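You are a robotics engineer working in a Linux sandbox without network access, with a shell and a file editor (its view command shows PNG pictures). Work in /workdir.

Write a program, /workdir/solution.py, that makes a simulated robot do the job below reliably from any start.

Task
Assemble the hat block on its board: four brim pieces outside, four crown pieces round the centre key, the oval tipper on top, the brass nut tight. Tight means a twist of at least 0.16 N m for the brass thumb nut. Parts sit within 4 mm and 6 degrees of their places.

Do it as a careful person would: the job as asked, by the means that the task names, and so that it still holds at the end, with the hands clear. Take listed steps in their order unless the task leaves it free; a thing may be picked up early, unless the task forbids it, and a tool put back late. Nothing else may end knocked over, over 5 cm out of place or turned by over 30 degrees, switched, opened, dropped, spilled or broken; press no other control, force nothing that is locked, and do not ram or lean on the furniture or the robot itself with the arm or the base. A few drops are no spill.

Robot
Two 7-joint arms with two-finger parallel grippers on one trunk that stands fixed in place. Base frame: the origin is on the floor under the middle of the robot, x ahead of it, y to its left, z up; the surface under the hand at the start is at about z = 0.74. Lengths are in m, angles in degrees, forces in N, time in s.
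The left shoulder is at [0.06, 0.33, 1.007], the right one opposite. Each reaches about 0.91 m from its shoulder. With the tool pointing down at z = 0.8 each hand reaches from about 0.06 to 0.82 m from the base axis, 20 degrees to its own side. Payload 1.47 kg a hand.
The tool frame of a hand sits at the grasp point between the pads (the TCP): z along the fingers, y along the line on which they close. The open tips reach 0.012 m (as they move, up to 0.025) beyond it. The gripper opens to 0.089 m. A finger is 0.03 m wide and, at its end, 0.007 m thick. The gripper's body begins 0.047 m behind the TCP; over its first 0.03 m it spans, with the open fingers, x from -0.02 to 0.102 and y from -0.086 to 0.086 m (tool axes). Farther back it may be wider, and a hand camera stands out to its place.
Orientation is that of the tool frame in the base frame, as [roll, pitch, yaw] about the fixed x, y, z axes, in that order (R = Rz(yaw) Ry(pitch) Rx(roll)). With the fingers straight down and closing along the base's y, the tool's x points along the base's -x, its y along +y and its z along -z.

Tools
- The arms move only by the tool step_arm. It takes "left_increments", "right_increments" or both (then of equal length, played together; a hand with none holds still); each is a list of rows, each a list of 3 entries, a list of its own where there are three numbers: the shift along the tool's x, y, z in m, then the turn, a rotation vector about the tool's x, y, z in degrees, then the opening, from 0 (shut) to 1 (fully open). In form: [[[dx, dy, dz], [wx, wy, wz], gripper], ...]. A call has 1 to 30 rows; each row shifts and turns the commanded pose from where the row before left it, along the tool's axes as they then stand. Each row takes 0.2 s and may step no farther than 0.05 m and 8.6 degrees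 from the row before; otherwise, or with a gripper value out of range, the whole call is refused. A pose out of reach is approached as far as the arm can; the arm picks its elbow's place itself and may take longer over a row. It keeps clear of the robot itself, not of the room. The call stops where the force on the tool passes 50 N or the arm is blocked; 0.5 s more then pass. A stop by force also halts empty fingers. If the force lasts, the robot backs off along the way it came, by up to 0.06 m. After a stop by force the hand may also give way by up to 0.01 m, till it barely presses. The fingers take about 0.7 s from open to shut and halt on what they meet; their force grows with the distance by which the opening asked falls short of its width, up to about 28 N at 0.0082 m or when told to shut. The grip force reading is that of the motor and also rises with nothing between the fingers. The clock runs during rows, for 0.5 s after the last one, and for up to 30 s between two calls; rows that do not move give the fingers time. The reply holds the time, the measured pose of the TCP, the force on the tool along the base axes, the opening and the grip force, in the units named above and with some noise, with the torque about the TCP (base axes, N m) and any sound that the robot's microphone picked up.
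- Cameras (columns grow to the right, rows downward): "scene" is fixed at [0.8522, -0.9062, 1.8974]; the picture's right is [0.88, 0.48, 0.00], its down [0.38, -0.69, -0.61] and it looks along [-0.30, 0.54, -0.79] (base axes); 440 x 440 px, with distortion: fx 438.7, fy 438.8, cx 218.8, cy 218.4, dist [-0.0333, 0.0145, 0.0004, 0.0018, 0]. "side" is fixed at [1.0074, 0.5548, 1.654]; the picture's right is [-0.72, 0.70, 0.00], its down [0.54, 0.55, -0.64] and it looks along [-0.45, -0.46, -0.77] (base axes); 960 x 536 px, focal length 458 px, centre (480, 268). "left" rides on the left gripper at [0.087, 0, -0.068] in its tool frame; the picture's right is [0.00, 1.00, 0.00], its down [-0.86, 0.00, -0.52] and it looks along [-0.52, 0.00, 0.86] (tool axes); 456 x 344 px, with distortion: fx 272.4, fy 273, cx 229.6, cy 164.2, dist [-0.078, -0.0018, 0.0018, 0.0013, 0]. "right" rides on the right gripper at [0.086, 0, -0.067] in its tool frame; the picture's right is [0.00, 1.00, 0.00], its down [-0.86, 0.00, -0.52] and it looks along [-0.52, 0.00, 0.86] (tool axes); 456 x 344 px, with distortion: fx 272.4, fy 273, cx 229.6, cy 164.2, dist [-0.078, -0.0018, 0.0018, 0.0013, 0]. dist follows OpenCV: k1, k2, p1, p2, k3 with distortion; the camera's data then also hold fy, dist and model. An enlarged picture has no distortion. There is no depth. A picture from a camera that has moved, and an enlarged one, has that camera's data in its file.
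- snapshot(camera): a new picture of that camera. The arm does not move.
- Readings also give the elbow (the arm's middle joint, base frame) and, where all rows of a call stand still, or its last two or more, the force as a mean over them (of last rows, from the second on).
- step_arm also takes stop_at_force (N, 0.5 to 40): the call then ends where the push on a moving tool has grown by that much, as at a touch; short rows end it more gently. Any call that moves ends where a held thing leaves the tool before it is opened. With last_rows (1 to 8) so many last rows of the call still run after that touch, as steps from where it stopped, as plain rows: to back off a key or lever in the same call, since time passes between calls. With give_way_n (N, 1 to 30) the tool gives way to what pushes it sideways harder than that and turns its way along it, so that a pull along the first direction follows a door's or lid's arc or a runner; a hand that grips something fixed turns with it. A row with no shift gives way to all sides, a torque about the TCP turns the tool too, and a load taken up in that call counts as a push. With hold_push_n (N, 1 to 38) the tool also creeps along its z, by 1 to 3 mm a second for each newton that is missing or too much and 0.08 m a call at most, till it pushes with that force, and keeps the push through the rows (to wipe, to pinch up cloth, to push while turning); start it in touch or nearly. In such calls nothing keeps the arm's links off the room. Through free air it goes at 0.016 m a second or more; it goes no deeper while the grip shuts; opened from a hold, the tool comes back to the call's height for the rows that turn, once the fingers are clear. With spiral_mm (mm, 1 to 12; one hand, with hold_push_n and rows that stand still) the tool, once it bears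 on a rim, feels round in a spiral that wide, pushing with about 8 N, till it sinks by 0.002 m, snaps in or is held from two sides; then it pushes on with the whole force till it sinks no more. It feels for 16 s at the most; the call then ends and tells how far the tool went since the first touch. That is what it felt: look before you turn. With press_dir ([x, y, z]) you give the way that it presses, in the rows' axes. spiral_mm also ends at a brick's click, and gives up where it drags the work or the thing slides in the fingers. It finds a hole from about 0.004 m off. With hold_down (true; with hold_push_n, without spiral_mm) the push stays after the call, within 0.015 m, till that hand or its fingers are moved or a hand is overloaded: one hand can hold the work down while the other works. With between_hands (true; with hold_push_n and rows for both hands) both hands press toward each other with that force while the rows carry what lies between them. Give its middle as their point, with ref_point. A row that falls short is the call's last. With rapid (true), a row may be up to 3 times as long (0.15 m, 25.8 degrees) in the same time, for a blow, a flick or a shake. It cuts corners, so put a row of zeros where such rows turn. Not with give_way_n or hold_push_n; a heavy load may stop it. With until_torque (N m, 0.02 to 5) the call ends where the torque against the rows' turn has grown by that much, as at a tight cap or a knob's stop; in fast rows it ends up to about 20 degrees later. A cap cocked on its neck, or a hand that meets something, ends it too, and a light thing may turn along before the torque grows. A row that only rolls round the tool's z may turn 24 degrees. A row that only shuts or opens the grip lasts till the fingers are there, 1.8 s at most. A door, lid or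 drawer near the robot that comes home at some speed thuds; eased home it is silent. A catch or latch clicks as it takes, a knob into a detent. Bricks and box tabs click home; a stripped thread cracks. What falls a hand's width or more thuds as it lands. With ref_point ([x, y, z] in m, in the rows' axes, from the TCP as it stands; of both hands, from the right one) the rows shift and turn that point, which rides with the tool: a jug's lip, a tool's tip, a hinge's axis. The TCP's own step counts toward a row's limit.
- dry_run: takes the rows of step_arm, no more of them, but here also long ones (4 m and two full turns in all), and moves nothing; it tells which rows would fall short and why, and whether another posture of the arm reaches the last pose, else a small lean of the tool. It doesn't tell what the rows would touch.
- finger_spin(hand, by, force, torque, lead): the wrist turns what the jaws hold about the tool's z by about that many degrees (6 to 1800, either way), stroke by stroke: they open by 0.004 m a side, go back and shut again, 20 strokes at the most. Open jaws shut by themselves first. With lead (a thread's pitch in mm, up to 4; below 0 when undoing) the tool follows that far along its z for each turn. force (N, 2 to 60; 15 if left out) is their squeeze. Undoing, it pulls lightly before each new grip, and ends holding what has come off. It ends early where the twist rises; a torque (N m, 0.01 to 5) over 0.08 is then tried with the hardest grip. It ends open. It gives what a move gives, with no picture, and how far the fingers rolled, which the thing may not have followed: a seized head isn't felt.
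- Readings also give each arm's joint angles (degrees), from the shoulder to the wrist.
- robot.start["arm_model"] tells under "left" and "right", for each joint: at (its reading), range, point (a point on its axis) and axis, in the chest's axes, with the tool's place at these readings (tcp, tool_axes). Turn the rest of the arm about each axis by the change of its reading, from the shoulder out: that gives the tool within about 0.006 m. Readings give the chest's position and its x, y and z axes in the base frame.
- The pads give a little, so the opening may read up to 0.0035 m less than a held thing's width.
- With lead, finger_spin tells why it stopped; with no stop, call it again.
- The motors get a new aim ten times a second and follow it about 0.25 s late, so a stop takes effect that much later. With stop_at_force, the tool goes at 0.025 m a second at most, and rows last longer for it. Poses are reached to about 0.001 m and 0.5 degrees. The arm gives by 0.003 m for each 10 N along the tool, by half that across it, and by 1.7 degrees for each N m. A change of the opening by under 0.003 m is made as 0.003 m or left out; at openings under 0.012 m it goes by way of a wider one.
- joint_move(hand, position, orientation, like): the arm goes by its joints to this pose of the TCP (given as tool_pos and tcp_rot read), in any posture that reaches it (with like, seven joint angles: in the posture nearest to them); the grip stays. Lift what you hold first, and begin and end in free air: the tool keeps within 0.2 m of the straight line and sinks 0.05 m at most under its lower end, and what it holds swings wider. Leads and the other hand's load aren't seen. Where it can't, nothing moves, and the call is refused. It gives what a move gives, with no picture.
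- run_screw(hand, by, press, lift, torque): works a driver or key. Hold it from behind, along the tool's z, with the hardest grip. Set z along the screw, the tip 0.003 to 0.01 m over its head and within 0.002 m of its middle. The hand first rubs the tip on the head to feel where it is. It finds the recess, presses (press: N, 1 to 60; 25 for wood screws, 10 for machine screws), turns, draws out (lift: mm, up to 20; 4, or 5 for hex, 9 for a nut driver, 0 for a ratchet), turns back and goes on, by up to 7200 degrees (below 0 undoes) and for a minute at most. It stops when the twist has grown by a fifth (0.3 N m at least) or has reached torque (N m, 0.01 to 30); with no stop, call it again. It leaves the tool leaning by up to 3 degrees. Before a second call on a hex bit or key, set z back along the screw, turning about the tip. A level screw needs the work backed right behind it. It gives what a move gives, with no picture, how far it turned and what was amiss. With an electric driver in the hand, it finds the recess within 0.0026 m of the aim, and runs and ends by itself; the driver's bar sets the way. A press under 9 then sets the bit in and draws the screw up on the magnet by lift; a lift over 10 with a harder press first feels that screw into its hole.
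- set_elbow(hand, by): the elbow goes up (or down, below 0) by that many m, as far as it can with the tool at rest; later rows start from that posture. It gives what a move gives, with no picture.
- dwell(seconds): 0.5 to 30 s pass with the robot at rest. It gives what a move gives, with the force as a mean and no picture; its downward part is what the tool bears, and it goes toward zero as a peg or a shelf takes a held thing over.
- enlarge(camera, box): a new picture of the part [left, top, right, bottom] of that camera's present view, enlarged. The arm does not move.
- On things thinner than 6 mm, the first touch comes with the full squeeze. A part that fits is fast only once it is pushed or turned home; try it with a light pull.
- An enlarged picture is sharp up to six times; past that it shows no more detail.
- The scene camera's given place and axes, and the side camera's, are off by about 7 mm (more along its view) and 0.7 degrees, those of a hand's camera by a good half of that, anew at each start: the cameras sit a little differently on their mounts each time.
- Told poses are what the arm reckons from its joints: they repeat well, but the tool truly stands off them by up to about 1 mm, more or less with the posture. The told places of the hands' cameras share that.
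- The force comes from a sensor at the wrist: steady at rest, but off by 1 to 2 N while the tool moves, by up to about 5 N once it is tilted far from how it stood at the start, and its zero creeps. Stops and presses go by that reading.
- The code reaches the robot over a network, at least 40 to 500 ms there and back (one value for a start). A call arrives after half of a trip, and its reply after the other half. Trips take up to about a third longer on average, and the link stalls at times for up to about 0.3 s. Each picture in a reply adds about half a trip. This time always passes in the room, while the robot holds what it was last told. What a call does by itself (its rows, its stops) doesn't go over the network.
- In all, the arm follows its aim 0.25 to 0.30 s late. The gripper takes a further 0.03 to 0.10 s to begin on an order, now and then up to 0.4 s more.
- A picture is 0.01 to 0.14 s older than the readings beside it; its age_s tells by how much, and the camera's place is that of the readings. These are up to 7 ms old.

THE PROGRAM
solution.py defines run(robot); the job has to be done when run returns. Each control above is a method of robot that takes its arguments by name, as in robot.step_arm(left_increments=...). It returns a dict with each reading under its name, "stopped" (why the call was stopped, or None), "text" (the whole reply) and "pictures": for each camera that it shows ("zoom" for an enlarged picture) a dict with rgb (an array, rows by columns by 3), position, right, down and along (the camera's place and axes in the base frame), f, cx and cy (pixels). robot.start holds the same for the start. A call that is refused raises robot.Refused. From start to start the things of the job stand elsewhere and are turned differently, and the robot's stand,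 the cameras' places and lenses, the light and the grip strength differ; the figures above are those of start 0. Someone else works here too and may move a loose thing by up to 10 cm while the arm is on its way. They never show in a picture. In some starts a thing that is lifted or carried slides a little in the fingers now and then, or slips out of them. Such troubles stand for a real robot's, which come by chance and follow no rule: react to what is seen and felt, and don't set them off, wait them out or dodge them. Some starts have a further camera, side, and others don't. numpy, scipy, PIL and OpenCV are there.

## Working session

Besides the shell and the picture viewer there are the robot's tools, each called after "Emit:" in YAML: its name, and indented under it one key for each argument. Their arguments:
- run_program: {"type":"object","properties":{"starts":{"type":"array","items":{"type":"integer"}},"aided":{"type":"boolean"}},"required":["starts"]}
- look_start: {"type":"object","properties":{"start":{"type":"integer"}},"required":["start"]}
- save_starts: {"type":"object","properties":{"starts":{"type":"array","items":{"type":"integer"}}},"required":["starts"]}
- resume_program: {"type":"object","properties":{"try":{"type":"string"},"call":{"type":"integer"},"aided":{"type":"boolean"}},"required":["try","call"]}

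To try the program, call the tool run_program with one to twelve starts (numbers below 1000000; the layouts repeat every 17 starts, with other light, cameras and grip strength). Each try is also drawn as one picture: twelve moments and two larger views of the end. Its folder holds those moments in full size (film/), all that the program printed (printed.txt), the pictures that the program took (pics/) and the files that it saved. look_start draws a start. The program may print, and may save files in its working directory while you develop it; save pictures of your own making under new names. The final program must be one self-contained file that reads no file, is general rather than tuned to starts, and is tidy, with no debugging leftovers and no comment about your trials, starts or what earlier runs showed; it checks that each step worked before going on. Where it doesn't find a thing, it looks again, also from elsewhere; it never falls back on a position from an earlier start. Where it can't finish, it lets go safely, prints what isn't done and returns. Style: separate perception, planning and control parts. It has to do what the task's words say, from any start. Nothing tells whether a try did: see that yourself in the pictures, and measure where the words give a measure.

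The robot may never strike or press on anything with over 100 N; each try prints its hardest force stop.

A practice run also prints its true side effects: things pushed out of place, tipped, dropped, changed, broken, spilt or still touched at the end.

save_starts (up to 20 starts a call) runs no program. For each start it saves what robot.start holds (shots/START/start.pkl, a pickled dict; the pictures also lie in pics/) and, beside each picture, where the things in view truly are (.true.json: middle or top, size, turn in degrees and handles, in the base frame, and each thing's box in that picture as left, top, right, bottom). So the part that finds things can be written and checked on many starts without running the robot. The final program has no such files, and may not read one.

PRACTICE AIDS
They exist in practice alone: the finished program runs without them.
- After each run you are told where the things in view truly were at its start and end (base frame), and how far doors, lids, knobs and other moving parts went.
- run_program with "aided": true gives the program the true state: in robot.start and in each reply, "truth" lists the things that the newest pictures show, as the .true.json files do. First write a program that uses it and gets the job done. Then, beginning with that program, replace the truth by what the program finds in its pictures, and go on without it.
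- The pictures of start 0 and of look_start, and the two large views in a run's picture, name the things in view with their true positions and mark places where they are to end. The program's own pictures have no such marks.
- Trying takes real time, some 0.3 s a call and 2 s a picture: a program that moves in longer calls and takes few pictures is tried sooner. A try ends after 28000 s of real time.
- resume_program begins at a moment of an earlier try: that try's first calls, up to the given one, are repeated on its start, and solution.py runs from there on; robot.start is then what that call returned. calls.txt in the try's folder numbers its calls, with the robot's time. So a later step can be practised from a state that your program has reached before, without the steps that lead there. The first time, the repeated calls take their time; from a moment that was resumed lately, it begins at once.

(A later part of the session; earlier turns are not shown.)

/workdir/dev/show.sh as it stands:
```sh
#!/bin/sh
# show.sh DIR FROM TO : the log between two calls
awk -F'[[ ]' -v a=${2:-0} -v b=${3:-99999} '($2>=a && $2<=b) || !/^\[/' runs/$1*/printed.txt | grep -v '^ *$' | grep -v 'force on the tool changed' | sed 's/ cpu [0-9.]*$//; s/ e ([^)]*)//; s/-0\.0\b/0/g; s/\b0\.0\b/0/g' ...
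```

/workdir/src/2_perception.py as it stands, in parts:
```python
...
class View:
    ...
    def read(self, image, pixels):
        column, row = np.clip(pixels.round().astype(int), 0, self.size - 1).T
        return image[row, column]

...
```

```bash
cd /workdir && grep -E "INSP|PLAN|SAY|WIGGLE" runs/049_start125/printed.txt | sed 's/INSP.*TRUE//; s/ cpu.*//; s/ -0\.[38]|/|/g; s/ t0//g' | cut -c1-260; grep -E " asm " runs/049_start125/printed.txt | awk '{print $1,$5,$6,$7,$8,$9,$10}' | cut -c1-50 | paste - - - -
```

```text
[51 89]  board [0.5, -0.02] -90.0 
[51 89] PLAN long brim piece left at [0.372 0.318] c0.0 p0 r0 g(0,11) o73 seat[ 0.4  -0.02]
[90 150]  board [0.5, -0.02] -90.0 lbp(0.0 -0.5|0)
[90 150] PLAN long brim piece left at [0.527 0.302] c0.0 p0 r0 g(0,11) o73 seat[ 0.6  -0.02]
[105 176] SAY Looking again, because the part left the fingers.
[127 198]  board [0.5, -0.02] -90.0 lbp(0.0 -0.5|0)
[127 198] PLAN long brim piece left at [0.548 0.276] c0.0 p0 r0 g(0,11) o73 seat[ 0.6  -0.02]
[163 254]  board [0.5, -0.02] -90.0 lbp(0.0 -0.5|0) lbp(0.0 -0.5|0)
[163 254] PLAN short brim piece left at [0.684 0.235] c0.0 p0 r0 g(7,0) o73 seat[0.5 0.1]
[203 314]  board [0.5, -0.02] -90.0 lbp(0.0 -0.5|0) lbp(2.0 0.5|-1) sbp(0.5 -4.0|-2)
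[203 314] PLAN short brim piece left at [0.87  0.302] c4.5 p38 r-0 g(3,-27) o73 FETCH[0.4  0.21] lean 0->0
[227 365] PLAN short brim piece left at [0.4  0.21] c0.0 p0 r0 g(7,0) o73 seat[ 0.5  -0.14]
[269 432]  board [0.5, -0.02] -90.0 lbp(2.0 0.5|-1) lbp(2.0 0.5|-1) sbp(0.5 -4.0|-2) sbp(0.5 -4.0|-2)
[269 432] PLAN short crown piece right at [ 0.474 -0.26 ] c0.0 p0 r0 g(-4,0) o77 seat[0.5  0.04]
[278 448] SAY Looking again, because the short crown piece is not where it was.
[301 471]  board [0.5, -0.02] -90.0 lbp(2.0 0.5|-1) lbp(2.0 0.5|-1) sbp(0.5 -4.0|-2) sbp(0.5 -4.0|-2)
[301 471] PLAN short crown piece right at [ 0.396 -0.197] c0.0 p0 r0 g(-4,0) o77 seat[0.5  0.04]
[339 528]  board [0.5, -0.02] -90.0 lbp(2.0 0.5|-1) lbp(2.0 0.5|-1) sbp(0.5 -4.0|-2) sbp(0.5 -4.0|-2) scp(0.3 -2.0|-2)
[339 528] PLAN short crown piece right at [ 0.389 -0.553] c0.0 p0 r0 g(-4,-0) o77 seat[ 0.5  -0.08]
[374 583]  board [0.5, -0.02] -90.0 lbp(2.0 0.5|-1) lbp(2.0 0.5|-1) sbp(0.5 -4.0|-2) sbp(0.5 -4.0|-2) scp(0.3 -2.0|-2) scp(0.3 -2.0|-2)
[374 583] PLAN long crown piece right at [ 0.665 -0.501] c0.3 p0 r0 g(14,3) o75 seat[ 0.45 -0.02]
[411 640]  board [0.5, -0.02] -90.0 lbp(2.0 0.5|-1) lbp(2.0 0.5|-1) sbp(0.5 -4.0|-2) sbp(0.5 -4.0|-2) scp(0.3 -2.0|-2) scp(0.3 -2.0|-2) lcp(2.0 0.7|-2)
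[411 640] PLAN long crown piece right at [ 0.666 -0.293] c0.3 p0 r0 g(-14,3) o75 seat[ 0.55 -0.02]
[441 708]   WIGGLE True [5.9 5.2 2.2]
[453 719]  board [0.5, -0.02] -90.0 lbp(2.0 0.5|-1) lbp(2.0 0.5|-1) sbp(0.5 -4.0|-2) sbp(0.5 -4.0|-2) scp(0.3 -4.0|-2) scp(0.3 -1.0|-2) lcp(3.0 -1.2|-2) lcp(3.0 0.7|-2)
[453 719] PLAN centre key right at [ 0.515 -0.48 ] c0.0 p0 r0 g(0,-0) o44 seat[ 0.5  -0.02]
[485 771]   WIGGLE True [0.  0.3 0.1]
[490 792]   WIGGLE False [-1.   1.5  5.2]
[491 792] SAY The centre key did not go in; trying again.
[506 829]   WIGGLE False [-0.8  2.5  5.1]
[507 829] SAY The centre key did not go in; trying again.
[521 867]   WIGGLE True [-1.4  1.3  5.5]
[526 888]   WIGGLE False [-2.7  3.1  4.1]
[527 888] SAY The centre key did not go in; trying again.
[541 910]   WIGGLE True [ 0.6  0.  -1.4]
[546 931]   WIGGLE False [3.2 3.3 4.4]
[547 931] SAY The centre key did not go in; trying again.
[560 956]   WIGGLE True [-0.2  0.5  0.9]
[565 978]   WIGGLE False [-1.2  1.9  6.1]
[566 978] SAY The centre key did not go in; trying again.
[575 996]   WIGGLE True [-0.1 -0.1  0. ]
[580 1017]   WIGGLE False [1.  3.5 5.3]
[581 1017] SAY The centre key did not go in; trying again.
[583 1019] SAY Looking again, because the centre key would not go into its seat.
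[617 1070]  board [0.5, -0.02] -90.0 lbp(2.0 0.5|-1) lbp(2.0 0.5|-1) sbp(-0.5 -4.0|-2) sbp(1.5 -4.0|-2) scp(0.3 -3.0|-2) scp(0.3 -1.0|-2) lcp(3.0 -0.2|-2) lcp(3.0 0.7|-2)
[617 1070] PLAN centre key right at [ 0.458 -0.241] c0.0 p0 r0 g(0,-0) o44 seat[ 0.5  -0.02]
[646 1111] SAY The centre key did not go in; trying again.
[656 1127]   WIGGLE True [ 0.4  0.5 -1.5]
[661 1149]   WIGGLE False [-1.5  0.4  6.9]
[662 1149] SAY The centre key did not go in; trying again.
[672 1174]   WIGGLE True [ 0.4  0.7 -1.5]
[685 1189]  board [0.5, -0.02] -90.0 lbp(2.0 0.5|-1) lbp(2.0 0.5|-1) sbp(0.5 -4.0|-2) sbp(1.5 -4.0|-2) scp(0.3 -3.0|-2) scp(0.3 -1.0|-2) lcp(3.0 -0.2|-2) lcp(3.0 0.7|-2) ck(0.0 0.0|-2)
[685 1189] PLAN tipper right at [ 0.353 -0.288] c0.0 p0 r0 g(-0,0) o74 seat[ 0.5  -0.02]
[722 1242]  board [0.5, -0.02] -90.0 lbp(2.0 0.5|-1) lbp(2.0 0.5|-1) sbp(0.5 -4.0|-2) sbp(1.5 -4.0|-2) scp(0.3 -3.0|-2) scp(0.3 -1.0|-2) lcp(3.0 -0.2|-2) lcp(3.0 0.7|-2) ck(0.0 0.0|-2) t(-1.0 0.0 -0.7|-2)
[722 1242] PLAN thumb nut right at [ 0.385 -0.43 ] c0.0 p0 r0 g(-0,0) o60 seat[ 0.5  -0.02]
[773 1458]  board [0.5, -0.02] -90.0 lbp(2.0 0.5|-1) lbp(2.0 0.5|-1) sbp(0.5 -4.0|-2) sbp(0.5 -4.0|-2) scp(0.3 -3.0|-2) scp(0.3 -1.0|-2) lcp(3.0 -0.2|-2) lcp(3.0 0.7|-2) ck(0.0 0.0|-2) t(-1.0 0.0 -0.7|-2) tn(0.0 0.0 -0.4|-23)
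[774 1462] SAY The hat block is assembled and its nut is tight.
[51 0.88 [499.2 -20.8 741.2] 89.95 cpu	[68 0.57 [499.8 -20.6 740.3] 89.95 cpu	[72 0.78 [500.2 -20.5 740. ] 89.95	[90 0.82 [499.6 -20.2 741.3] 90.04 (-0.2
[120 0.59 [499.7 -19.5 739.9] 90.13 (-0.2	[127 0.81 [499.7 -20.4 741.4] 90.04 (-0.2	[143 0.72 [499.4 -19.3 740.3] 90.03 (-0.3	[147 0.69 [500.4 -20. 740.9] 90.04 (-0.3
[163 0.82 [499.9 -20.4 741.2] 90.02 (-0.2	[179 0.79 [501. -20.5 741.2] 90.03 (-0.2	[183 0.75 [501. -20.7 740.8] 88.26 (-0.2	[203 0.78 [500.7 -20.5 741.2] 87.96 (0.7
[245 0.72 [500.9 -19.1 740.3] 87.96 (0.7	[249 0.75 [501.7 -19.5 740.2] 87.96 (0.6	[269 0.80 [500.6 -20.3 741.1] 87.79 (-2.1	[294 0.70 [500.3 -19.9 739.3] 88.07 (-2.1
[301 0.84 [499.8 -20.8 741.1] 87.82 (-2.1	[316 0.75 [500.1 -19.3 740.6] 87.82 (-2.1	[320 0.81 [500.3 -18.7 740.6] 87.84 (-2.1	[339 0.85 [499.6 -20.4 741.2] 87.91 (-1.0
[354 0.80 [500.6 -19. 740.5] 87.91 (-1.0	[359 0.84 [500.9 -19.3 740.8] 87.93 (-1.0	[374 0.85 [499.8 -20.7 741.1] 87.90 (0.4	[390 0.74 [500.4 -18.8 740.5] 87.89 (0.4
[394 0.85 [500.4 -18.6 740.5] 87.88 (0.4	[411 0.88 [499.8 -20.4 740.8] 87.87 (-0.2	[426 0.75 [500.7 -18.5 740.5] 87.87 (-0.2	[430 0.82 [501. -18.5 740.6] 87.87 (-0.3
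[453 0.88 [499.6 -20.4 740.5] 87.90 (0.6	[470 0.82 [500.5 -18.7 740.5] 87.90 (0.6	[474 0.81 [501. -19. 740.4] 87.90 (0.6	[494 0.83 [500.5 -18.6 740.3] 87.90 (0.6
[510 0.84 [500.7 -18.9 740.3] 87.90 (0.6	[530 0.83 [500.6 -18.8 740.3] 87.90 (0.6	[550 0.85 [500.8 -18.8 740.3] 87.90 (0.6	[568 0.82 [501.1 -18.7 740.4] 87.90 (0.6
[583 0.83 [500.5 -18.5 740.3] 87.89 (0.6	[610 0.67 [500.1 -19.4 739.4] 87.81 (0.7	[617 0.90 [499.8 -20.4 740.4] 87.81 (0.8	[633 0.83 [500.9 -18.8 740.3] 87.81 (0.8
[637 0.84 [500.9 -18.8 740.3] 87.81 (0.8	[649 0.83 [500.8 -19. 740.3] 87.81 (0.8	[665 0.84 [500.8 -18.8 740.3] 87.81 (0.8	[685 0.89 [500.1 -20.5 740. ] 87.85
[701 0.81 [501. -18.6 740.3] 87.84 (0.7	[704 0.87 [501. -18.6 740.3] 87.83 (0.7	[722 0.89 [500.1 -20.3 740.3] 87.76 (2.0	[739 0.86 [501.3 -19.9 740.9] 87.77 (2.0
[743 0.86 [501.4 -19.7 740.8] 87.79 (2.0	[773 0.87 [500.2 -20.3 740.2] 87.91 (0.3		
```

```bash
cd /workdir && W=200 dev/show.sh 049_start125 425 452; python3 - <<'EOF'
import glob,re
import numpy as np
out=[]
for f in sorted(glob.glob('/workdir/runs/0[2-5]*/printed.txt')):
    t=open(f).read()
    m=re.findall(r'END TRUE.*',t)
    if not m or 'tn(' not in m[-1]: continue
    v=re.findall(r'(\w+)\(([-\d.]+) ([-\d.]+) ([-\d.]+)\|([-\d]+)',m[-1])
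    d=[(np.hypot(float(a),float(b)),n) for n,a,b,c,y in v]
    out.append('%s %.1f %s'%(f.split('/')[-2],*max(d)))
print(' | '.join(out))
EOF
```

```text
[426 668]   held 0.97 (-0.3 1.1 -1.1|-0.2 -0.4 0.7)
[426 668]   asm True 0.75 [500.7 -18.5 740.5] 87.87 (-0.2 0.6 0|0 0 -0.3) (0.7 0.2 0|0 0 -0.2) (0.2 0.7 0|0 0 -0.3)
[429 678]   feel  (-0.9 -0.4 0.4|0 0.1 -0.1) [-0.1  0.3 -3.1] 
[430 678]   held 0.91 (-0.1 1.2 -1.2|-0.3 -0.4 0.5)
[430 678]   asm True 0.82 [501.  -18.5 740.6] 87.87 (-0.3 0.6 0|0 0 -0.2) (0.8 0.2 0|0 0 -0.2) (0.1 0.7 0|0 0 -0.3)
[431 680]   feel  (0.1 0.6 0.9|0.2 -0.2 0.1) [ 0.5  0.5 -2.9] 
[434 683]   square (0.1 0 -0.2|0.1 -0.2 0)
[435 686]   feel  (0.3 -0.2 -0.1|0.1 -0.2 0) [-0.4  0.3 -2.9] 
[436 687]   feel  (0.8 0.1 -0.1|0 -0.3 0) [ 0.1  0.3 -2.9] 
[437 688]   feel  (0 -0.3 -0.1|0 -0.3 0) [ 0.   0.4 -2.8] 
[438 690]   feel TOUCH (-0.3 -0.4 6.9|0.1 -0.2 0) [ 0.1  0.4 -2.8] [14.4, 35.4, 22.2, 92.7, -12.5, 57.0, -48.2]
[439 690]   held 0.99 (-0.1 1.2 -1.3|-0.3 -0.3 0.5)
[440 708]   spin ['right_tool_pos: [0.5545, -0.0083, 0.8279]', 'right_tcp_rot: [-177.7, -0.1, 87.8]', 'right_wrist_force: [7.4, 5.0, 2.7]', 'right_ft_torque: [-0.41, 0.25, 0.01]', 'right_finger_gap: 0
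[441 708]   feel  (-0.8 0.4 0.1|-0.4 -0.6 -0.5) [5.9 5.2 2.2] 
[441 708]   WIGGLE True [5.9 5.2 2.2]
[442 708]   held 0.99 (-0.3 1.6 -1.7|-0.7 0 0.4)
[443 710]   feel TOUCH (-1.5 -0.4 0.3|0.2 0.7 0.1) [ 2.2  1.5 -0.7] [14.4, 35.5, 22.0, 93.3, -12.5, 56.5, -47.8]
[444 711]   gap 58.9 -> 58.9 [ 0.8  2.5 -0.5]
[445 715]   feel  (-0.6 -0.9 0.6|0 0 0) [0.3 0.3 0.1] 
020_start6 1.5 sbp | 021_start12 2.7 sbp | 021_start9 1.9 sbp | 023_start1 1.4 t | 023_start10 1.5 scp | 023_start11 1.1 sbp | 023_start15 1.4 sbp | 023_start2 2.0 t | 023_start8 1.1 sbp | 025_start5 1.6 sbp | 041_start100 1.9 scp | 041_start101 2.5 lbp | 041_start102 1.8 lbp | 041_start103 1.6 sbp | 041_start104 1.7 sbp | 041_start105 2.3 sbp | 041_start106 1.9 lbp | 041_start107 1.4 t | 041_start108 1.3 scp | 041_start109 1.8 sbp | 041_start110 1.5 lcp | 041_start111 1.6 lbp | 042_start113 1.6 scp | 042_start114 1.5 sbp | 042_start115 2.1 lbp | 042_start116 1.7 lbp | 042_start117 1.4 sbp | 042_start120 1.4 t | 044_start202 2.4 sbp | 046_start118 2.4 sbp | 048_start202 2.4 sbp | 049_start122 2.3 lbp | 049_start123 1.4 t | 049_start125 4.0 sbp | 049_start126 2.5 lbp | 049_start127 1.7 lbp
```

```bash
cd /workdir && W=220 dev/show.sh 049_start125 163 203; head -c 22000 src/2_perception.py
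```

```text
[163 254]   asm True 0.82 [499.9 -20.4 741.2] 90.02 (-0.2 -0.3 0|0 0 0.2) (0 -1.0 0|0 0 0.1)
[163 254] INSP 0.90 0.87 TRUE board [0.5, -0.02] -90.0 lbp(0 -0.5 -0.8|0 t0) lbp(0 -0.5 -0.8|0 t0)
[163 254] PLAN short brim piece left at [0.684 0.235] c0.0 p0 r0 g(7,0) o73 seat[0.5 0.1]
[167 261]   loose 0.90 [683.4 236.  751.5] 32.9
[168 262]   gap 73.0 -> 72.4 [ 0.1 -0.1  0. ]
[171 272]   feel  (0.2 0.1 -0.5|-0.1 0.1 -0.3) [-0.1 -0.1  0.3] 
[172 272]   loose 0.90 [683.8 235.4 751.5] 32.4
[173 273]   feel  (0.1 -0.2 -0.3|-0.1 0.1 0.2) [-0.1  0.2  0.3] 
[174 275]   feel  (0.2 0.2 -0.2|-0.1 0.1 0.2) [0.  0.4 0.2] 
[175 276]   gap 0 -> 51.7 [0.2 0.3 0.1]
[179 283]   held 0.92 (0.8 -0.1 -1.0|-0.2 -0.3 -0.2)
[179 283]   asm True 0.79 [501.  -20.5 741.2] 90.03 (-0.2 -0.4 0|0 0 0.2) (-0.1 -0.9 0|0 0 0.1)
[182 293]   feel  (1.0 -0.9 -0.3|0 -0.1 0) [-0.2  0.1 -0.7] 
[183 293]   held 0.91 (1.0 0.1 -0.8|-0.2 -0.1 -0.2)
[183 293]   asm True 0.75 [501.  -20.7 740.8] 88.26 (-0.2 -0.4 0|0 0 0.2) (0 -0.9 0|0 0 0.1)
[184 294]   feel  (-0.5 0.2 -0.1|0 -0.3 0) [-0.3  0.  -0.9] 
[188 298]   square (0.1 -0.3 0.1|0.1 -0.3 0)
[189 301]   feel  (0.1 0.5 -0.4|0.1 -0.3 -0.1) [-0.1  0.  -0.8] 
[190 303]   feel  (0.4 0 0.1|0.2 -0.3 0) [-0.6  0.9 -0.7] 
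[191 304]   feel  (0.5 -0.3 -0.4|0.1 -0.3 -0.1) [-0.3  0.3 -0.8] 
[192 306]   feel TOUCH (0.8 -0.1 2.7|0 -0.2 -0.1) [-0.2  0.   0.6] [26.0, 20.3, 0.8, 122.2, -1.0, 37.3, 25.6]
[193 306]   held 0.90 (0.7 0.1 -1.1|-0.3 -0.4 -0.3)
[194 307]   gap 58.2 -> 57.6 [-0.2 -0.1  0.2]
[195 310]   feel  (-0.5 0.3 -0.2|0 0 0) [-0.3 -0.1 -0.2] 
[203 314]   asm True 0.78 [500.7 -20.5 741.2] 87.96 (0.7 0.5 0|0 0 0.3) (-1.9 -0.4 0|0 0 1.0) (-0.6 1.1 0|0 0 0)
[203 314] INSP 0.84 0.93 0.93 TRUE board [0.5, -0.02] -90.0 lbp(0 -0.5 -0.8|0 t0) lbp(2.0 0.5 -0.8|-1 t0) sbp(0.5 -4.0 -0.8|-2 t0)
[203 314] PLAN short brim piece left at [0.87  0.302] c4.5 p38 r-0 g(3,-27) o73 FETCH[0.4  0.21] lean 0->0


# ======================================================================================
# Perception
# ======================================================================================

HELD_SURE, LOOSE_SURE, FALLEN_SURE, SEATED_SURE = 0.82, 0.45, 0.56, 0.68
GOLDEN = {"wood", "brass"}


class Camera:
    """What has been learnt about a camera: how it sits on its mount, and the table's tint in it."""

    def __init__(self):
        self.offset = np.eye(4)
        self.tint = None


class View:
    """A picture, the place that it was taken from, and convex clouds of points that block its sight."""

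    def __init__(self, camera, picture, screens=()):
        axes = np.array([picture["right"], picture["down"], picture["along"]]).T
        self.camera, self.rgb, self.screens = camera, picture["rgb"], screens
        self.told = make_pose(picture["position"], Rotation.from_matrix(axes).as_rotvec())
        self.offset = np.eye(4)
        self.focal = np.array([picture["f"], picture.get("fy", picture["f"])])
        self.centre = np.array([picture["cx"], picture["cy"]])
        self.lens = np.array(picture.get("dist", np.zeros(5)))
        self.size = np.array(self.rgb.shape[1::-1])
        self.tone = cv2.GaussianBlur(np.sqrt(self.rgb.astype(np.float32) + 12), (0, 0), 0.8)

    @property
    def pose(self):
        return self.told @ self.camera.offset @ self.offset

    def project(self, points):
        local = apply(inverse(self.pose), points)
        flat = np.clip(local[:, :2] / np.maximum(local[:, 2:], 1e-4), -1.4, 1.4)
        x, y = flat.T
        k1, k2, p1, p2 = self.lens[:4]
        square = x * x + y * y
        skew = np.c_[2 * p1 * x * y + p2 * (square + 2 * x * x), p1 * (square + 2 * y * y) + 2 * p2 * x * y]
        return (flat * (1 + k1 * square + k2 * square ** 2)[:, None] + skew) * self.focal + self.centre

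    def cover(self, clouds):
        """The mask of the pixels that convex clouds of points cover."""
        mask = np.zeros(self.rgb.shape[:2], np.uint8)
        for cloud in clouds:
            cv2.fillConvexPoly(mask, cv2.convexHull(self.project(cloud).round().astype(np.int32)), 1)
        return mask

    def boxes_round(self, points, tiles):
        """Parts of the picture, tiles by tiles, that hold the points; none if they would be hardly smaller."""
        pixels = self.project(points)
        low, high = np.maximum(pixels.min(axis=0) - 15, 0), np.minimum(pixels.max(axis=0) + 15, self.size)
        extent = (high - low) / tiles
        size = np.clip((extent / self.size).max(), 0.25, 1) * self.size
        if extent.min() < 20 or size[0] > 0.75 * self.size[0]:
            return []
        middles = low + (np.array(list(np.ndindex(tiles, tiles))) + 0.5) * extent
        corners = np.clip(middles - size / 2, 0, self.size - size)
        return np.c_[corners, corners + size].astype(int).tolist()

    def read(self, image, pixels):
        column, row = np.clip(pixels.round().astype(int), 0, self.size - 1).T
        return image[row, column]

    @cached_property
    def clear(self):
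        """The mask of the pixels away from the picture's border and from what blocks its sight."""
        margin = cv2.getStructuringElement(cv2.MORPH_ELLIPSE, (2 * int(self.focal[0] * 0.025) + 1,) * 2)
        mask = 1 - cv2.dilate(self.cover(self.screens), margin)
        mask[:4], mask[-4:], mask[:, :4], mask[:, -4:] = 0, 0, 0, 0
        return mask > 0

    @cached_property
    def tints(self):
        """Redness, yellowness and brightness of each pixel, on logarithmic scales."""
        red, green, blue = np.log(cv2.GaussianBlur(self.rgb.astype(np.float32), (0, 0), 1.1) + 4).transpose(2, 0, 1)
        return np.dstack([red - green, green - blue, green])

    @cached_property
    def colours(self):
        """A mask for each kind of surface, judged against the table's own tint."""
        red, yellow, light = (self.tints - self.camera.tint).transpose(2, 0, 1)
        lit = light > -2.0
        golden = lit & (yellow > 0.11) & (yellow > 0.85 * red)
        masks = {"red": lit & (red > 0.17) & (yellow > -0.1) & (yellow <= 0.85 * red),
                 "wood": golden & (red > 0.05), "brass": golden,
                 "purple": (red > 0.2) & (yellow < -0.22)}
        plain = ~np.any(list(masks.values()), axis=0)
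        masks["dark"] = plain & (cv2.GaussianBlur(red + yellow + 0.15 * light, (0, 0), 2) < -0.095)
        masks["table"] = plain & ~masks["dark"]
        masks["glare"] = plain & (light > 0.1)
        return masks

    @cached_property
    def fringes(self):
        """For each colour of the parts, the mask of the pixels on or next to it."""
        return {colour: cv2.dilate(np.uint8(self.colours[colour] | self.colours["glare"]), np.ones((5, 5)))
                for colour in ("red", "wood", "brass")}


def table_tint(views):
    """The usual tint of the bright, nearly grey pixels where these views show the table."""
    spots = np.mgrid[0.25:0.85:0.005, -0.55:0.55:0.005, TABLE_Z:TABLE_Z + 1].reshape(3, -1).T
    tints = []
    for view in views:
        pixels = view.project(spots)
        tints.append(view.read(view.tints, pixels[view.read(view.clear, pixels)]))
    tints = np.concatenate(tints)
    grey = tints[np.linalg.norm(tints[:, :2] - np.median(tints[:, :2], axis=0), axis=1) < 0.12]
    return np.median(grey[grey[:, 2] >= np.percentile(grey[:, 2], 35)], axis=0)


class Contour:
    """Points on the edges that a thing should show in a view, and the picture's edges near them."""

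    STEP = 0.5

    def __init__(self, view, thing, others, reach, spacing=5):
        self.view, self.thing = view, thing
        points, tangents = self._sample(spacing)
        pixels = view.project(points)
        shown = np.flatnonzero(view.read(view.clear, pixels))
        shown = shown[~self._hidden(points[shown], others)]
        self.points, self.pixels = points[shown], pixels[shown]
        slopes = np.stack([view.project(self.points + 1e-5 * axis) - self.pixels for axis in np.eye(3)], 2) / 1e-5
        self.along = unit(np.einsum("nij,nj->ni", slopes, tangents[shown]))
        self.across = self.along[:, ::-1] * (1, -1)
        self.gradient = np.einsum("ni,nij->nj", self.across, slopes)
        self.scale = np.linalg.norm(self.gradient, axis=1)
        self.reach = np.maximum(2.0, reach * self.scale)
        span = int(min(self.reach.max(initial=2), 90)) + 1
        self.offsets = np.arange(-span, span + self.STEP, self.STEP)
        self.strength = self._profiles() if len(shown) else np.zeros((0, len(self.offsets)))

    def _sample(self, spacing):
        shape, pose = self.thing.shape, self.thing.pose
        start, end, first, second = shape.edges.transpose(1, 0, 2)
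        sight = unit(apply(inverse(pose), self.view.pose[:3, 3]) - start)
        facing = np.c_[(first * sight).sum(axis=1), (second * sight).sum(axis=1)]
        front = facing > 0
        outline = shape.convex & (front[:, 0] != front[:, 1])
        chosen = outline | (shape.creased & (facing > 0.08).all(axis=1))
        start, end = apply(pose, start[chosen]), apply(pose, end[chosen])
        lengths = np.minimum(np.linalg.norm(self.view.project(end) - self.view.project(start), axis=1), 100)
        run = np.r_[0, np.cumsum(lengths)]
        marks = np.arange(spacing / 2, run[-1], spacing)
        index = np.searchsorted(run, marks) - 1
        tangents = (end - start)[index]
        return start[index] + tangents * ((marks - run[index]) / lengths[index])[:, None], tangents

    def _hidden(self, points, others):
        eye = self.view.pose[:3, 3]
        hidden = np.zeros(len(points), bool) if self.thing.shape is BOARD else self.thing.hides(points, eye, -MM)
        for other in others:
            if other is not self.thing:
                hidden |= other.hides(points, eye, 0.2 * MM)
        return hidden

    def _profiles(self):
        """The contrast across the edge at each offset from where the model has it, next to the part's colour."""
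        steps = np.r_[self.offsets[0] - self.STEP, self.offsets, self.offsets[-1] + self.STEP]
        lines = self.pixels[:, None] + steps[:, None] * self.across[:, None]
        tones = sum(cv2.remap(self.view.tone, (lines + side * self.along[:, None]).astype(np.float32), None,
                              cv2.INTER_LINEAR, borderMode=cv2.BORDER_REPLICATE) for side in (-2, 0, 2)) / 3
        contrast = np.linalg.norm(tones[:, 2:] - tones[:, :-2], axis=2)
        fringe = self.view.fringes.get(self.thing.shape.colour)
        if fringe is None:
            return contrast
        return contrast * self.view.read(fringe, lines[:, 1:-1].reshape(-1, 2)).reshape(contrast.shape)

    def matches(self):
        """For each point the offset of the likeliest edge in pixels, and how clear that edge is."""
        before, here, after = self.strength[:, :-2], self.strength[:, 1:-1], self.strength[:, 2:]
        nearness = np.exp(-2 * (self.offsets[1:-1] / self.reach[:, None]) ** 2)
        peaks = (here >= before) & (here > after) & (here > 0.12) & (nearness > 0.1)
        best = (peaks * np.minimum(here, 1) ** 0.7 * nearness).argmax(axis=1)
        pick = np.arange(len(best)), best
        bend = np.minimum(before[pick] - 2 * here[pick] + after[pick], -1e-9)
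        offsets = self.offsets[1:-1][best] + peaks[pick] * self.STEP * (before[pick] - after[pick]) / (2 * bend)
        return offsets, peaks[pick] * np.minimum(here[pick] / 0.4, 1)

    def support(self):
        """For each point, how well a clear edge lies right on it."""
        offsets, clarity = self.matches()
        return clarity * np.exp(-0.5 * (offsets / np.maximum(0.7, 0.5 * MM * self.scale)) ** 2)

    def rates(self, frame):
        """How fast the points cross their edges as the thing shifts and turns in a frame's axes."""
        moments = np.cross(self.points - frame[:3, 3], self.gradient)
        return np.c_[self.gradient @ frame[:3, :3], moments @ frame[:3, :3]]


class Freedom:
    """Lets a fit move things together; spread is what is expected of each shift (mm) and turn (degrees)."""

    def __init__(self, members, frame, spread):
        self.members, self.frame = members, frame
        self.spread = np.maximum(spread, 1e-4) * np.repeat([MM, DEG], 3)
        self.moved = np.zeros(6)

    def rates(self, contour):
        return contour.rates(self.frame) if contour.thing in self.members else None

    def move(self, step):
        change = self.frame @ make_pose(step[:3], step[3:]) @ inverse(self.frame)
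        for thing in self.members:
            thing.pose = trued(change @ thing.pose)
        self.frame = shifted(self.frame, self.frame[:3, :3] @ step[:3])


class CameraFreedom(Freedom):
    """Lets a fit move a camera on its mount, or the camera of a single view."""

    def __init__(self, owner, spread):
        super().__init__([owner], None, spread)

    def rates(self, contour):
        view = contour.view
        return -contour.rates(view.pose) if self.members[0] in (view, view.camera) else None

    def move(self, step):
        self.members[0].offset = self.members[0].offset @ make_pose(step[:3], step[3:])


def sliding(things, shift=20, turn=15):
    """The freedom of things that stand on a level surface and move as one."""
    return Freedom(things, make_pose(things[0].middle), (shift, shift, 0, 0, 0, turn))


def contours_of(views, things, others, reach, spacing=5):
    contours = [Contour(view, thing, others, reach, spacing) for view in views for thing in things
                if in_sight(view, thing)]
    return [contour for contour in contours if len(contour.points)]


def in_sight(view, thing):
    pixels = view.project(thing.corners)
    return (pixels.max(axis=0) > 0).all() and (pixels.min(axis=0) < view.size).all()


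def sweep(views, things, others, freedom, axes, spans, counts):
    """Tries a grid of moves along some of a freedom's axes and makes the one that meets most edges."""
    ticks = [np.linspace(-span, span, count) for span, count in zip(spans, counts)]
    moves = np.stack(np.meshgrid(*ticks), -1).reshape(-1, len(axes))
    levers = np.where(np.array(axes) < 3, 1, max(thing.shape.radius for thing in things))
    reach = np.linalg.norm(spans * levers)
    blur = (np.array(spans) * levers / (np.array(counts) - 1)).max()
    scores = np.zeros(len(moves))
    for contour in contours_of(views, things, others, reach, spacing=9):
        width = max(blur * np.median(contour.scale) / contour.STEP, 0.5)
        strength = gaussian_filter1d(np.tanh(contour.strength / 0.7), width, axis=1)
        shifts = freedom.rates(contour)[:, axes] @ moves.T
        index = np.clip((shifts - contour.offsets[0]) / contour.STEP + 0.5, 0, len(contour.offsets) - 1)
        scores += np.take_along_axis(strength, index.astype(int), axis=1).sum(axis=0)
    step = np.zeros(6)
    step[list(axes)] = moves[np.argmax((scores + 1) * (1 - 0.02 * ((moves / spans) ** 2).sum(axis=1)))]
    freedom.move(step)
    freedom.moved += step


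def fit(views, things, others, freedoms, reaches):
    """Moves things and cameras until the things' edges lie on those in the pictures.

    Edges are looked for within each of the reaches (mm) in turn. Returns the covariance of the moves.
    """
    stiffness = np.concatenate([freedom.spread for freedom in freedoms]) ** -2.0
    system = np.diag(stiffness)
    for reach in reaches:
        contours = contours_of(views, things, others, reach * MM)
        if not contours:
            break
        rates = np.concatenate([
            np.hstack([np.zeros((len(contour.points), 6)) if block is None else block
                       for block in (freedom.rates(contour) for freedom in freedoms)])
            for contour in contours])
        offsets, clarity = np.hstack([contour.matches() for contour in contours])
        width = np.concatenate([contour.reach for contour in contours])
        moved = np.concatenate([freedom.moved for freedom in freedoms])
        step = np.zeros(len(moved))
        for tolerance in (0.6, 0.5, 0.4, 0.35, 0.3, 0.3):
            misses = (offsets - rates @ step) / (tolerance * width)
            weights = clarity / (1 + misses ** 2) ** 2 / (0.5 * width) ** 2
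            system = rates.T @ (rates * weights[:, None]) + np.diag(stiffness)
            step = np.linalg.solve(system, rates.T @ (weights * offsets) - stiffness * moved)
        for freedom, part in zip(freedoms, step.reshape(-1, 6)):
            freedom.move(part)
            freedom.moved += part
    return np.linalg.inv(system)


def agreement(views, thing, others):
    """The share of a thing's edges that the views confirm, and how many points that rests on."""
    supports = [contour.support() for contour in contours_of(views, [thing], others, 1 * MM)]
    supports = np.concatenate(supports + [[]])
    return supports.sum() / max(len(supports), 1), len(supports)


def colour_share(views, thing, others):
    """The share of the thing's place in the views that has its colour; glare counts half."""
    hits = total = 0
    for view in views:
        points = thing.skin[::len(thing.shape.skin) // 300 + 1]
        points += 2 * MM * unit(thing.middle - points)
        shown = view.read(view.clear, view.project(points))
        for other in others:
            if other is not thing and other.shape is not BOARD and shown.any():
                shown &= ~other.hides(points, view.pose[:3, 3], 0)
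        pixels = view.project(points[shown])
        hits += view.read(view.colours[thing.shape.colour], pixels).sum() + view.read(view.colours["glare"], pixels).sum() / 2
        total += shown.sum()
    return hits / max(total, 1)


class TableMap:
    """The table as seen from above, put together from several views."""

    CELL = 3 * MM
    WORK_AREA = 0.67

    def __init__(self, views, low=(0.08, -0.8), high=(1.1, 0.8)):
        self.views = views
        self.cells = np.mgrid[low[0]:high[0]:self.CELL, low[1]:high[1]:self.CELL].transpose(1, 2, 0)
        self.pixels = {}

    def _seen_at(self, height):
        if height not in self.pixels:
            spots = np.c_[self.cells.reshape(-1, 2), np.full(self.cells.size // 2, TABLE_Z + height)]
            self.pixels[height] = [view.project(spots).astype(np.float32) for view in self.views]
        return self.pixels[height]

    def layer(self, colours, heights, known=()):
        """The share of views that show these colours at all the heights over each cell, and where any looks."""
        hits = looks = np.zeros(self.cells.size // 2)
        for number, view in enumerate(self.views):
            mask = np.any([view.colours[colour] for colour in colours], axis=0)
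            taken = view.cover(apply(thing.pose, cloud) for thing in known for cloud in thing.shape.corners)
            clear = view.clear & (cv2.dilate(taken, np.ones((5, 5), np.uint8)) == 0)
            pixels = [self._seen_at(height)[number] for height in heights]
            seen = np.all([view.read(clear, at) for at in pixels], axis=0)
            hits = hits + (seen & np.all([view.read(mask, at) for at in pixels], axis=0))
            looks = looks + seen
        size = self.cells.shape[:2]
        return (hits / np.maximum(looks, 1)).reshape(size).astype(np.float32), (looks > 0).reshape(size)

    def candidates(self, shape, known=(), most=8):
        """Likely poses, best first, of a shape that stands upright on the table."""
        top, period = shape.high[2], shape.period
        heights = {BOARD: (0.018,), HAT: (0.012,)}.get(shape, (0.003, round(0.45 * top, 2), round(0.8 * top, 2)))
        colours = ("dark", "red", "wood") if shape is BOARD else (shape.colour,)
        layer, seen = self.layer(colours, heights, known)
        around = 1 - self.layer(("table",), heights, known)[0] * seen if shape is BOARD else layer
        half = int(np.linalg.norm(shape.vertices[:, :2], axis=1).max() / self.CELL) + 6
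        spots = np.mgrid[-half:half + 1, -half:half + 1].reshape(2, -1).T * self.CELL
        inside = np.all([shape.distance(np.c_[spots, np.full(len(spots), height)]) < 0
                         for height in heights], axis=0).reshape(2 * half + 1, -1).astype(np.float32)
        rim = cv2.dilate(inside, cv2.getStructuringElement(cv2.MORPH_ELLIPSE, (9, 9))) - inside
        found = []
        for yaw in np.arange(0, period - 0.01, 10 * DEG):
            spin = cv2.getRotationMatrix2D((half, half), yaw / DEG, 1)
            body, border = (cv2.warpAffine(mask / mask.sum(), spin, mask.shape) for mask in (inside, rim))
            score = cv2.filter2D(layer, -1, body) - 0.7 * cv2.filter2D(around, -1, border)
            peaks = np.argwhere((score > 0.25) & (score >= cv2.dilate(score, np.ones((15, 15), np.uint8))))
            found += [(score[i, j], *self.cells[i, j], yaw) for i, j in peaks if abs(self.cells[i, j, 1]) < self.WORK_AREA]
        kept = []
        for score, x, y, yaw in sorted(found, reverse=True):
            alike = (np.hypot(x - a, y - b) < 0.035 and abs(wrap((yaw - c) * 2 * np.pi / period)) * period
                     < 2 * np.pi * 50 * DEG for _, a, b, c in kept)
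            if len(kept) < most and not any(alike):
                kept.append((score, x, y, yaw))
        return [(score, flat_pose(x, y, TABLE_Z, yaw)) for score, x, y, yaw in kept]


class Traces:
    """What the views show of things of one colour that are not among the known ones.

    A patch that runs out of its picture may just as well be furniture, and counts for less than a whole one.
    """

    WHOLE, CUT, AGAINST = 1.0, 0.875, -1.5
    CELL, HALF = 4 * MM, 45

    def __init__(self, views, colour, known):
        self.views, self.known, self.witnesses = views, known, []
        alike = [thing for thing in known if thing.shape.colour == colour or {thing.shape.colour, colour} == GOLDEN]
        for view in views:
            explained = view.cover(apply(thing.pose, cloud) for thing in alike for cloud in thing.shape.corners)
            patches = view.colours[colour] & (cv2.dilate(explained, np.ones((3, 3))) == 0)
            labels = cv2.connectedComponents(cv2.erode(np.uint8(patches), np.ones((3, 3))))[1]
            cut = np.isin(labels, np.r_[0, labels[0], labels[-1], labels[:, 0], labels[:, -1]])
            marks = np.where(view.colours[colour], patches * np.where(cut, self.CUT, self.WHOLE),
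                             self.AGAINST * ~view.colours["glare"]) * view.clear
            depth = np.full(marks.shape, 9, np.float32)
            for thing in known:
                column, row = np.clip(view.project(thing.skin).round().astype(int), 0, view.size - 1).T
                np.minimum.at(depth, (row, column), np.linalg.norm(thing.skin - view.pose[:3, 3], axis=1))
            self.witnesses.append((view, marks.astype(np.float32), cv2.erode(depth, np.ones((5, 5)))))

    def votes(self, points):
        """For each point and view, whether the view speaks for or against a thing there, or cannot tell."""
        votes = np.zeros((len(points), len(self.witnesses)), np.float32)
        for column, (view, marks, depth) in zip(votes.T, self.witnesses):
            pixels = view.project(points)
            in_front = np.linalg.norm(points - view.pose[:3, 3], axis=1) < view.read(depth, pixels) + 0.01
            column[:] = view.read(marks, pixels) * in_front
        return votes

    def may_be_furniture(self, thing):
        votes = self.votes(thing.skin)
        return (votes == self.WHOLE).mean(axis=0).max() < 0.15 and (votes == self.CUT).mean(axis=0).max() > 0.35

    @cached_property
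    def spots(self):
        """The middles of the most promising patches on which the views agree."""
        grid = np.mgrid[0.15:0.95:0.008, -0.7:0.7:0.008, TABLE_Z + 0.008:TABLE_Z + 0.13:0.012]
        points = grid.reshape(3, -1).T
        votes = self.votes(points)
        likely = votes.sum(axis=1) / ((votes != 0).sum(axis=1) + 1) > 0.55
        density = uniform_filter(likely.reshape(grid.shape[1:]).astype(float), (7, 7, 3)).ravel()
        promise, spots = likely * (dens
```

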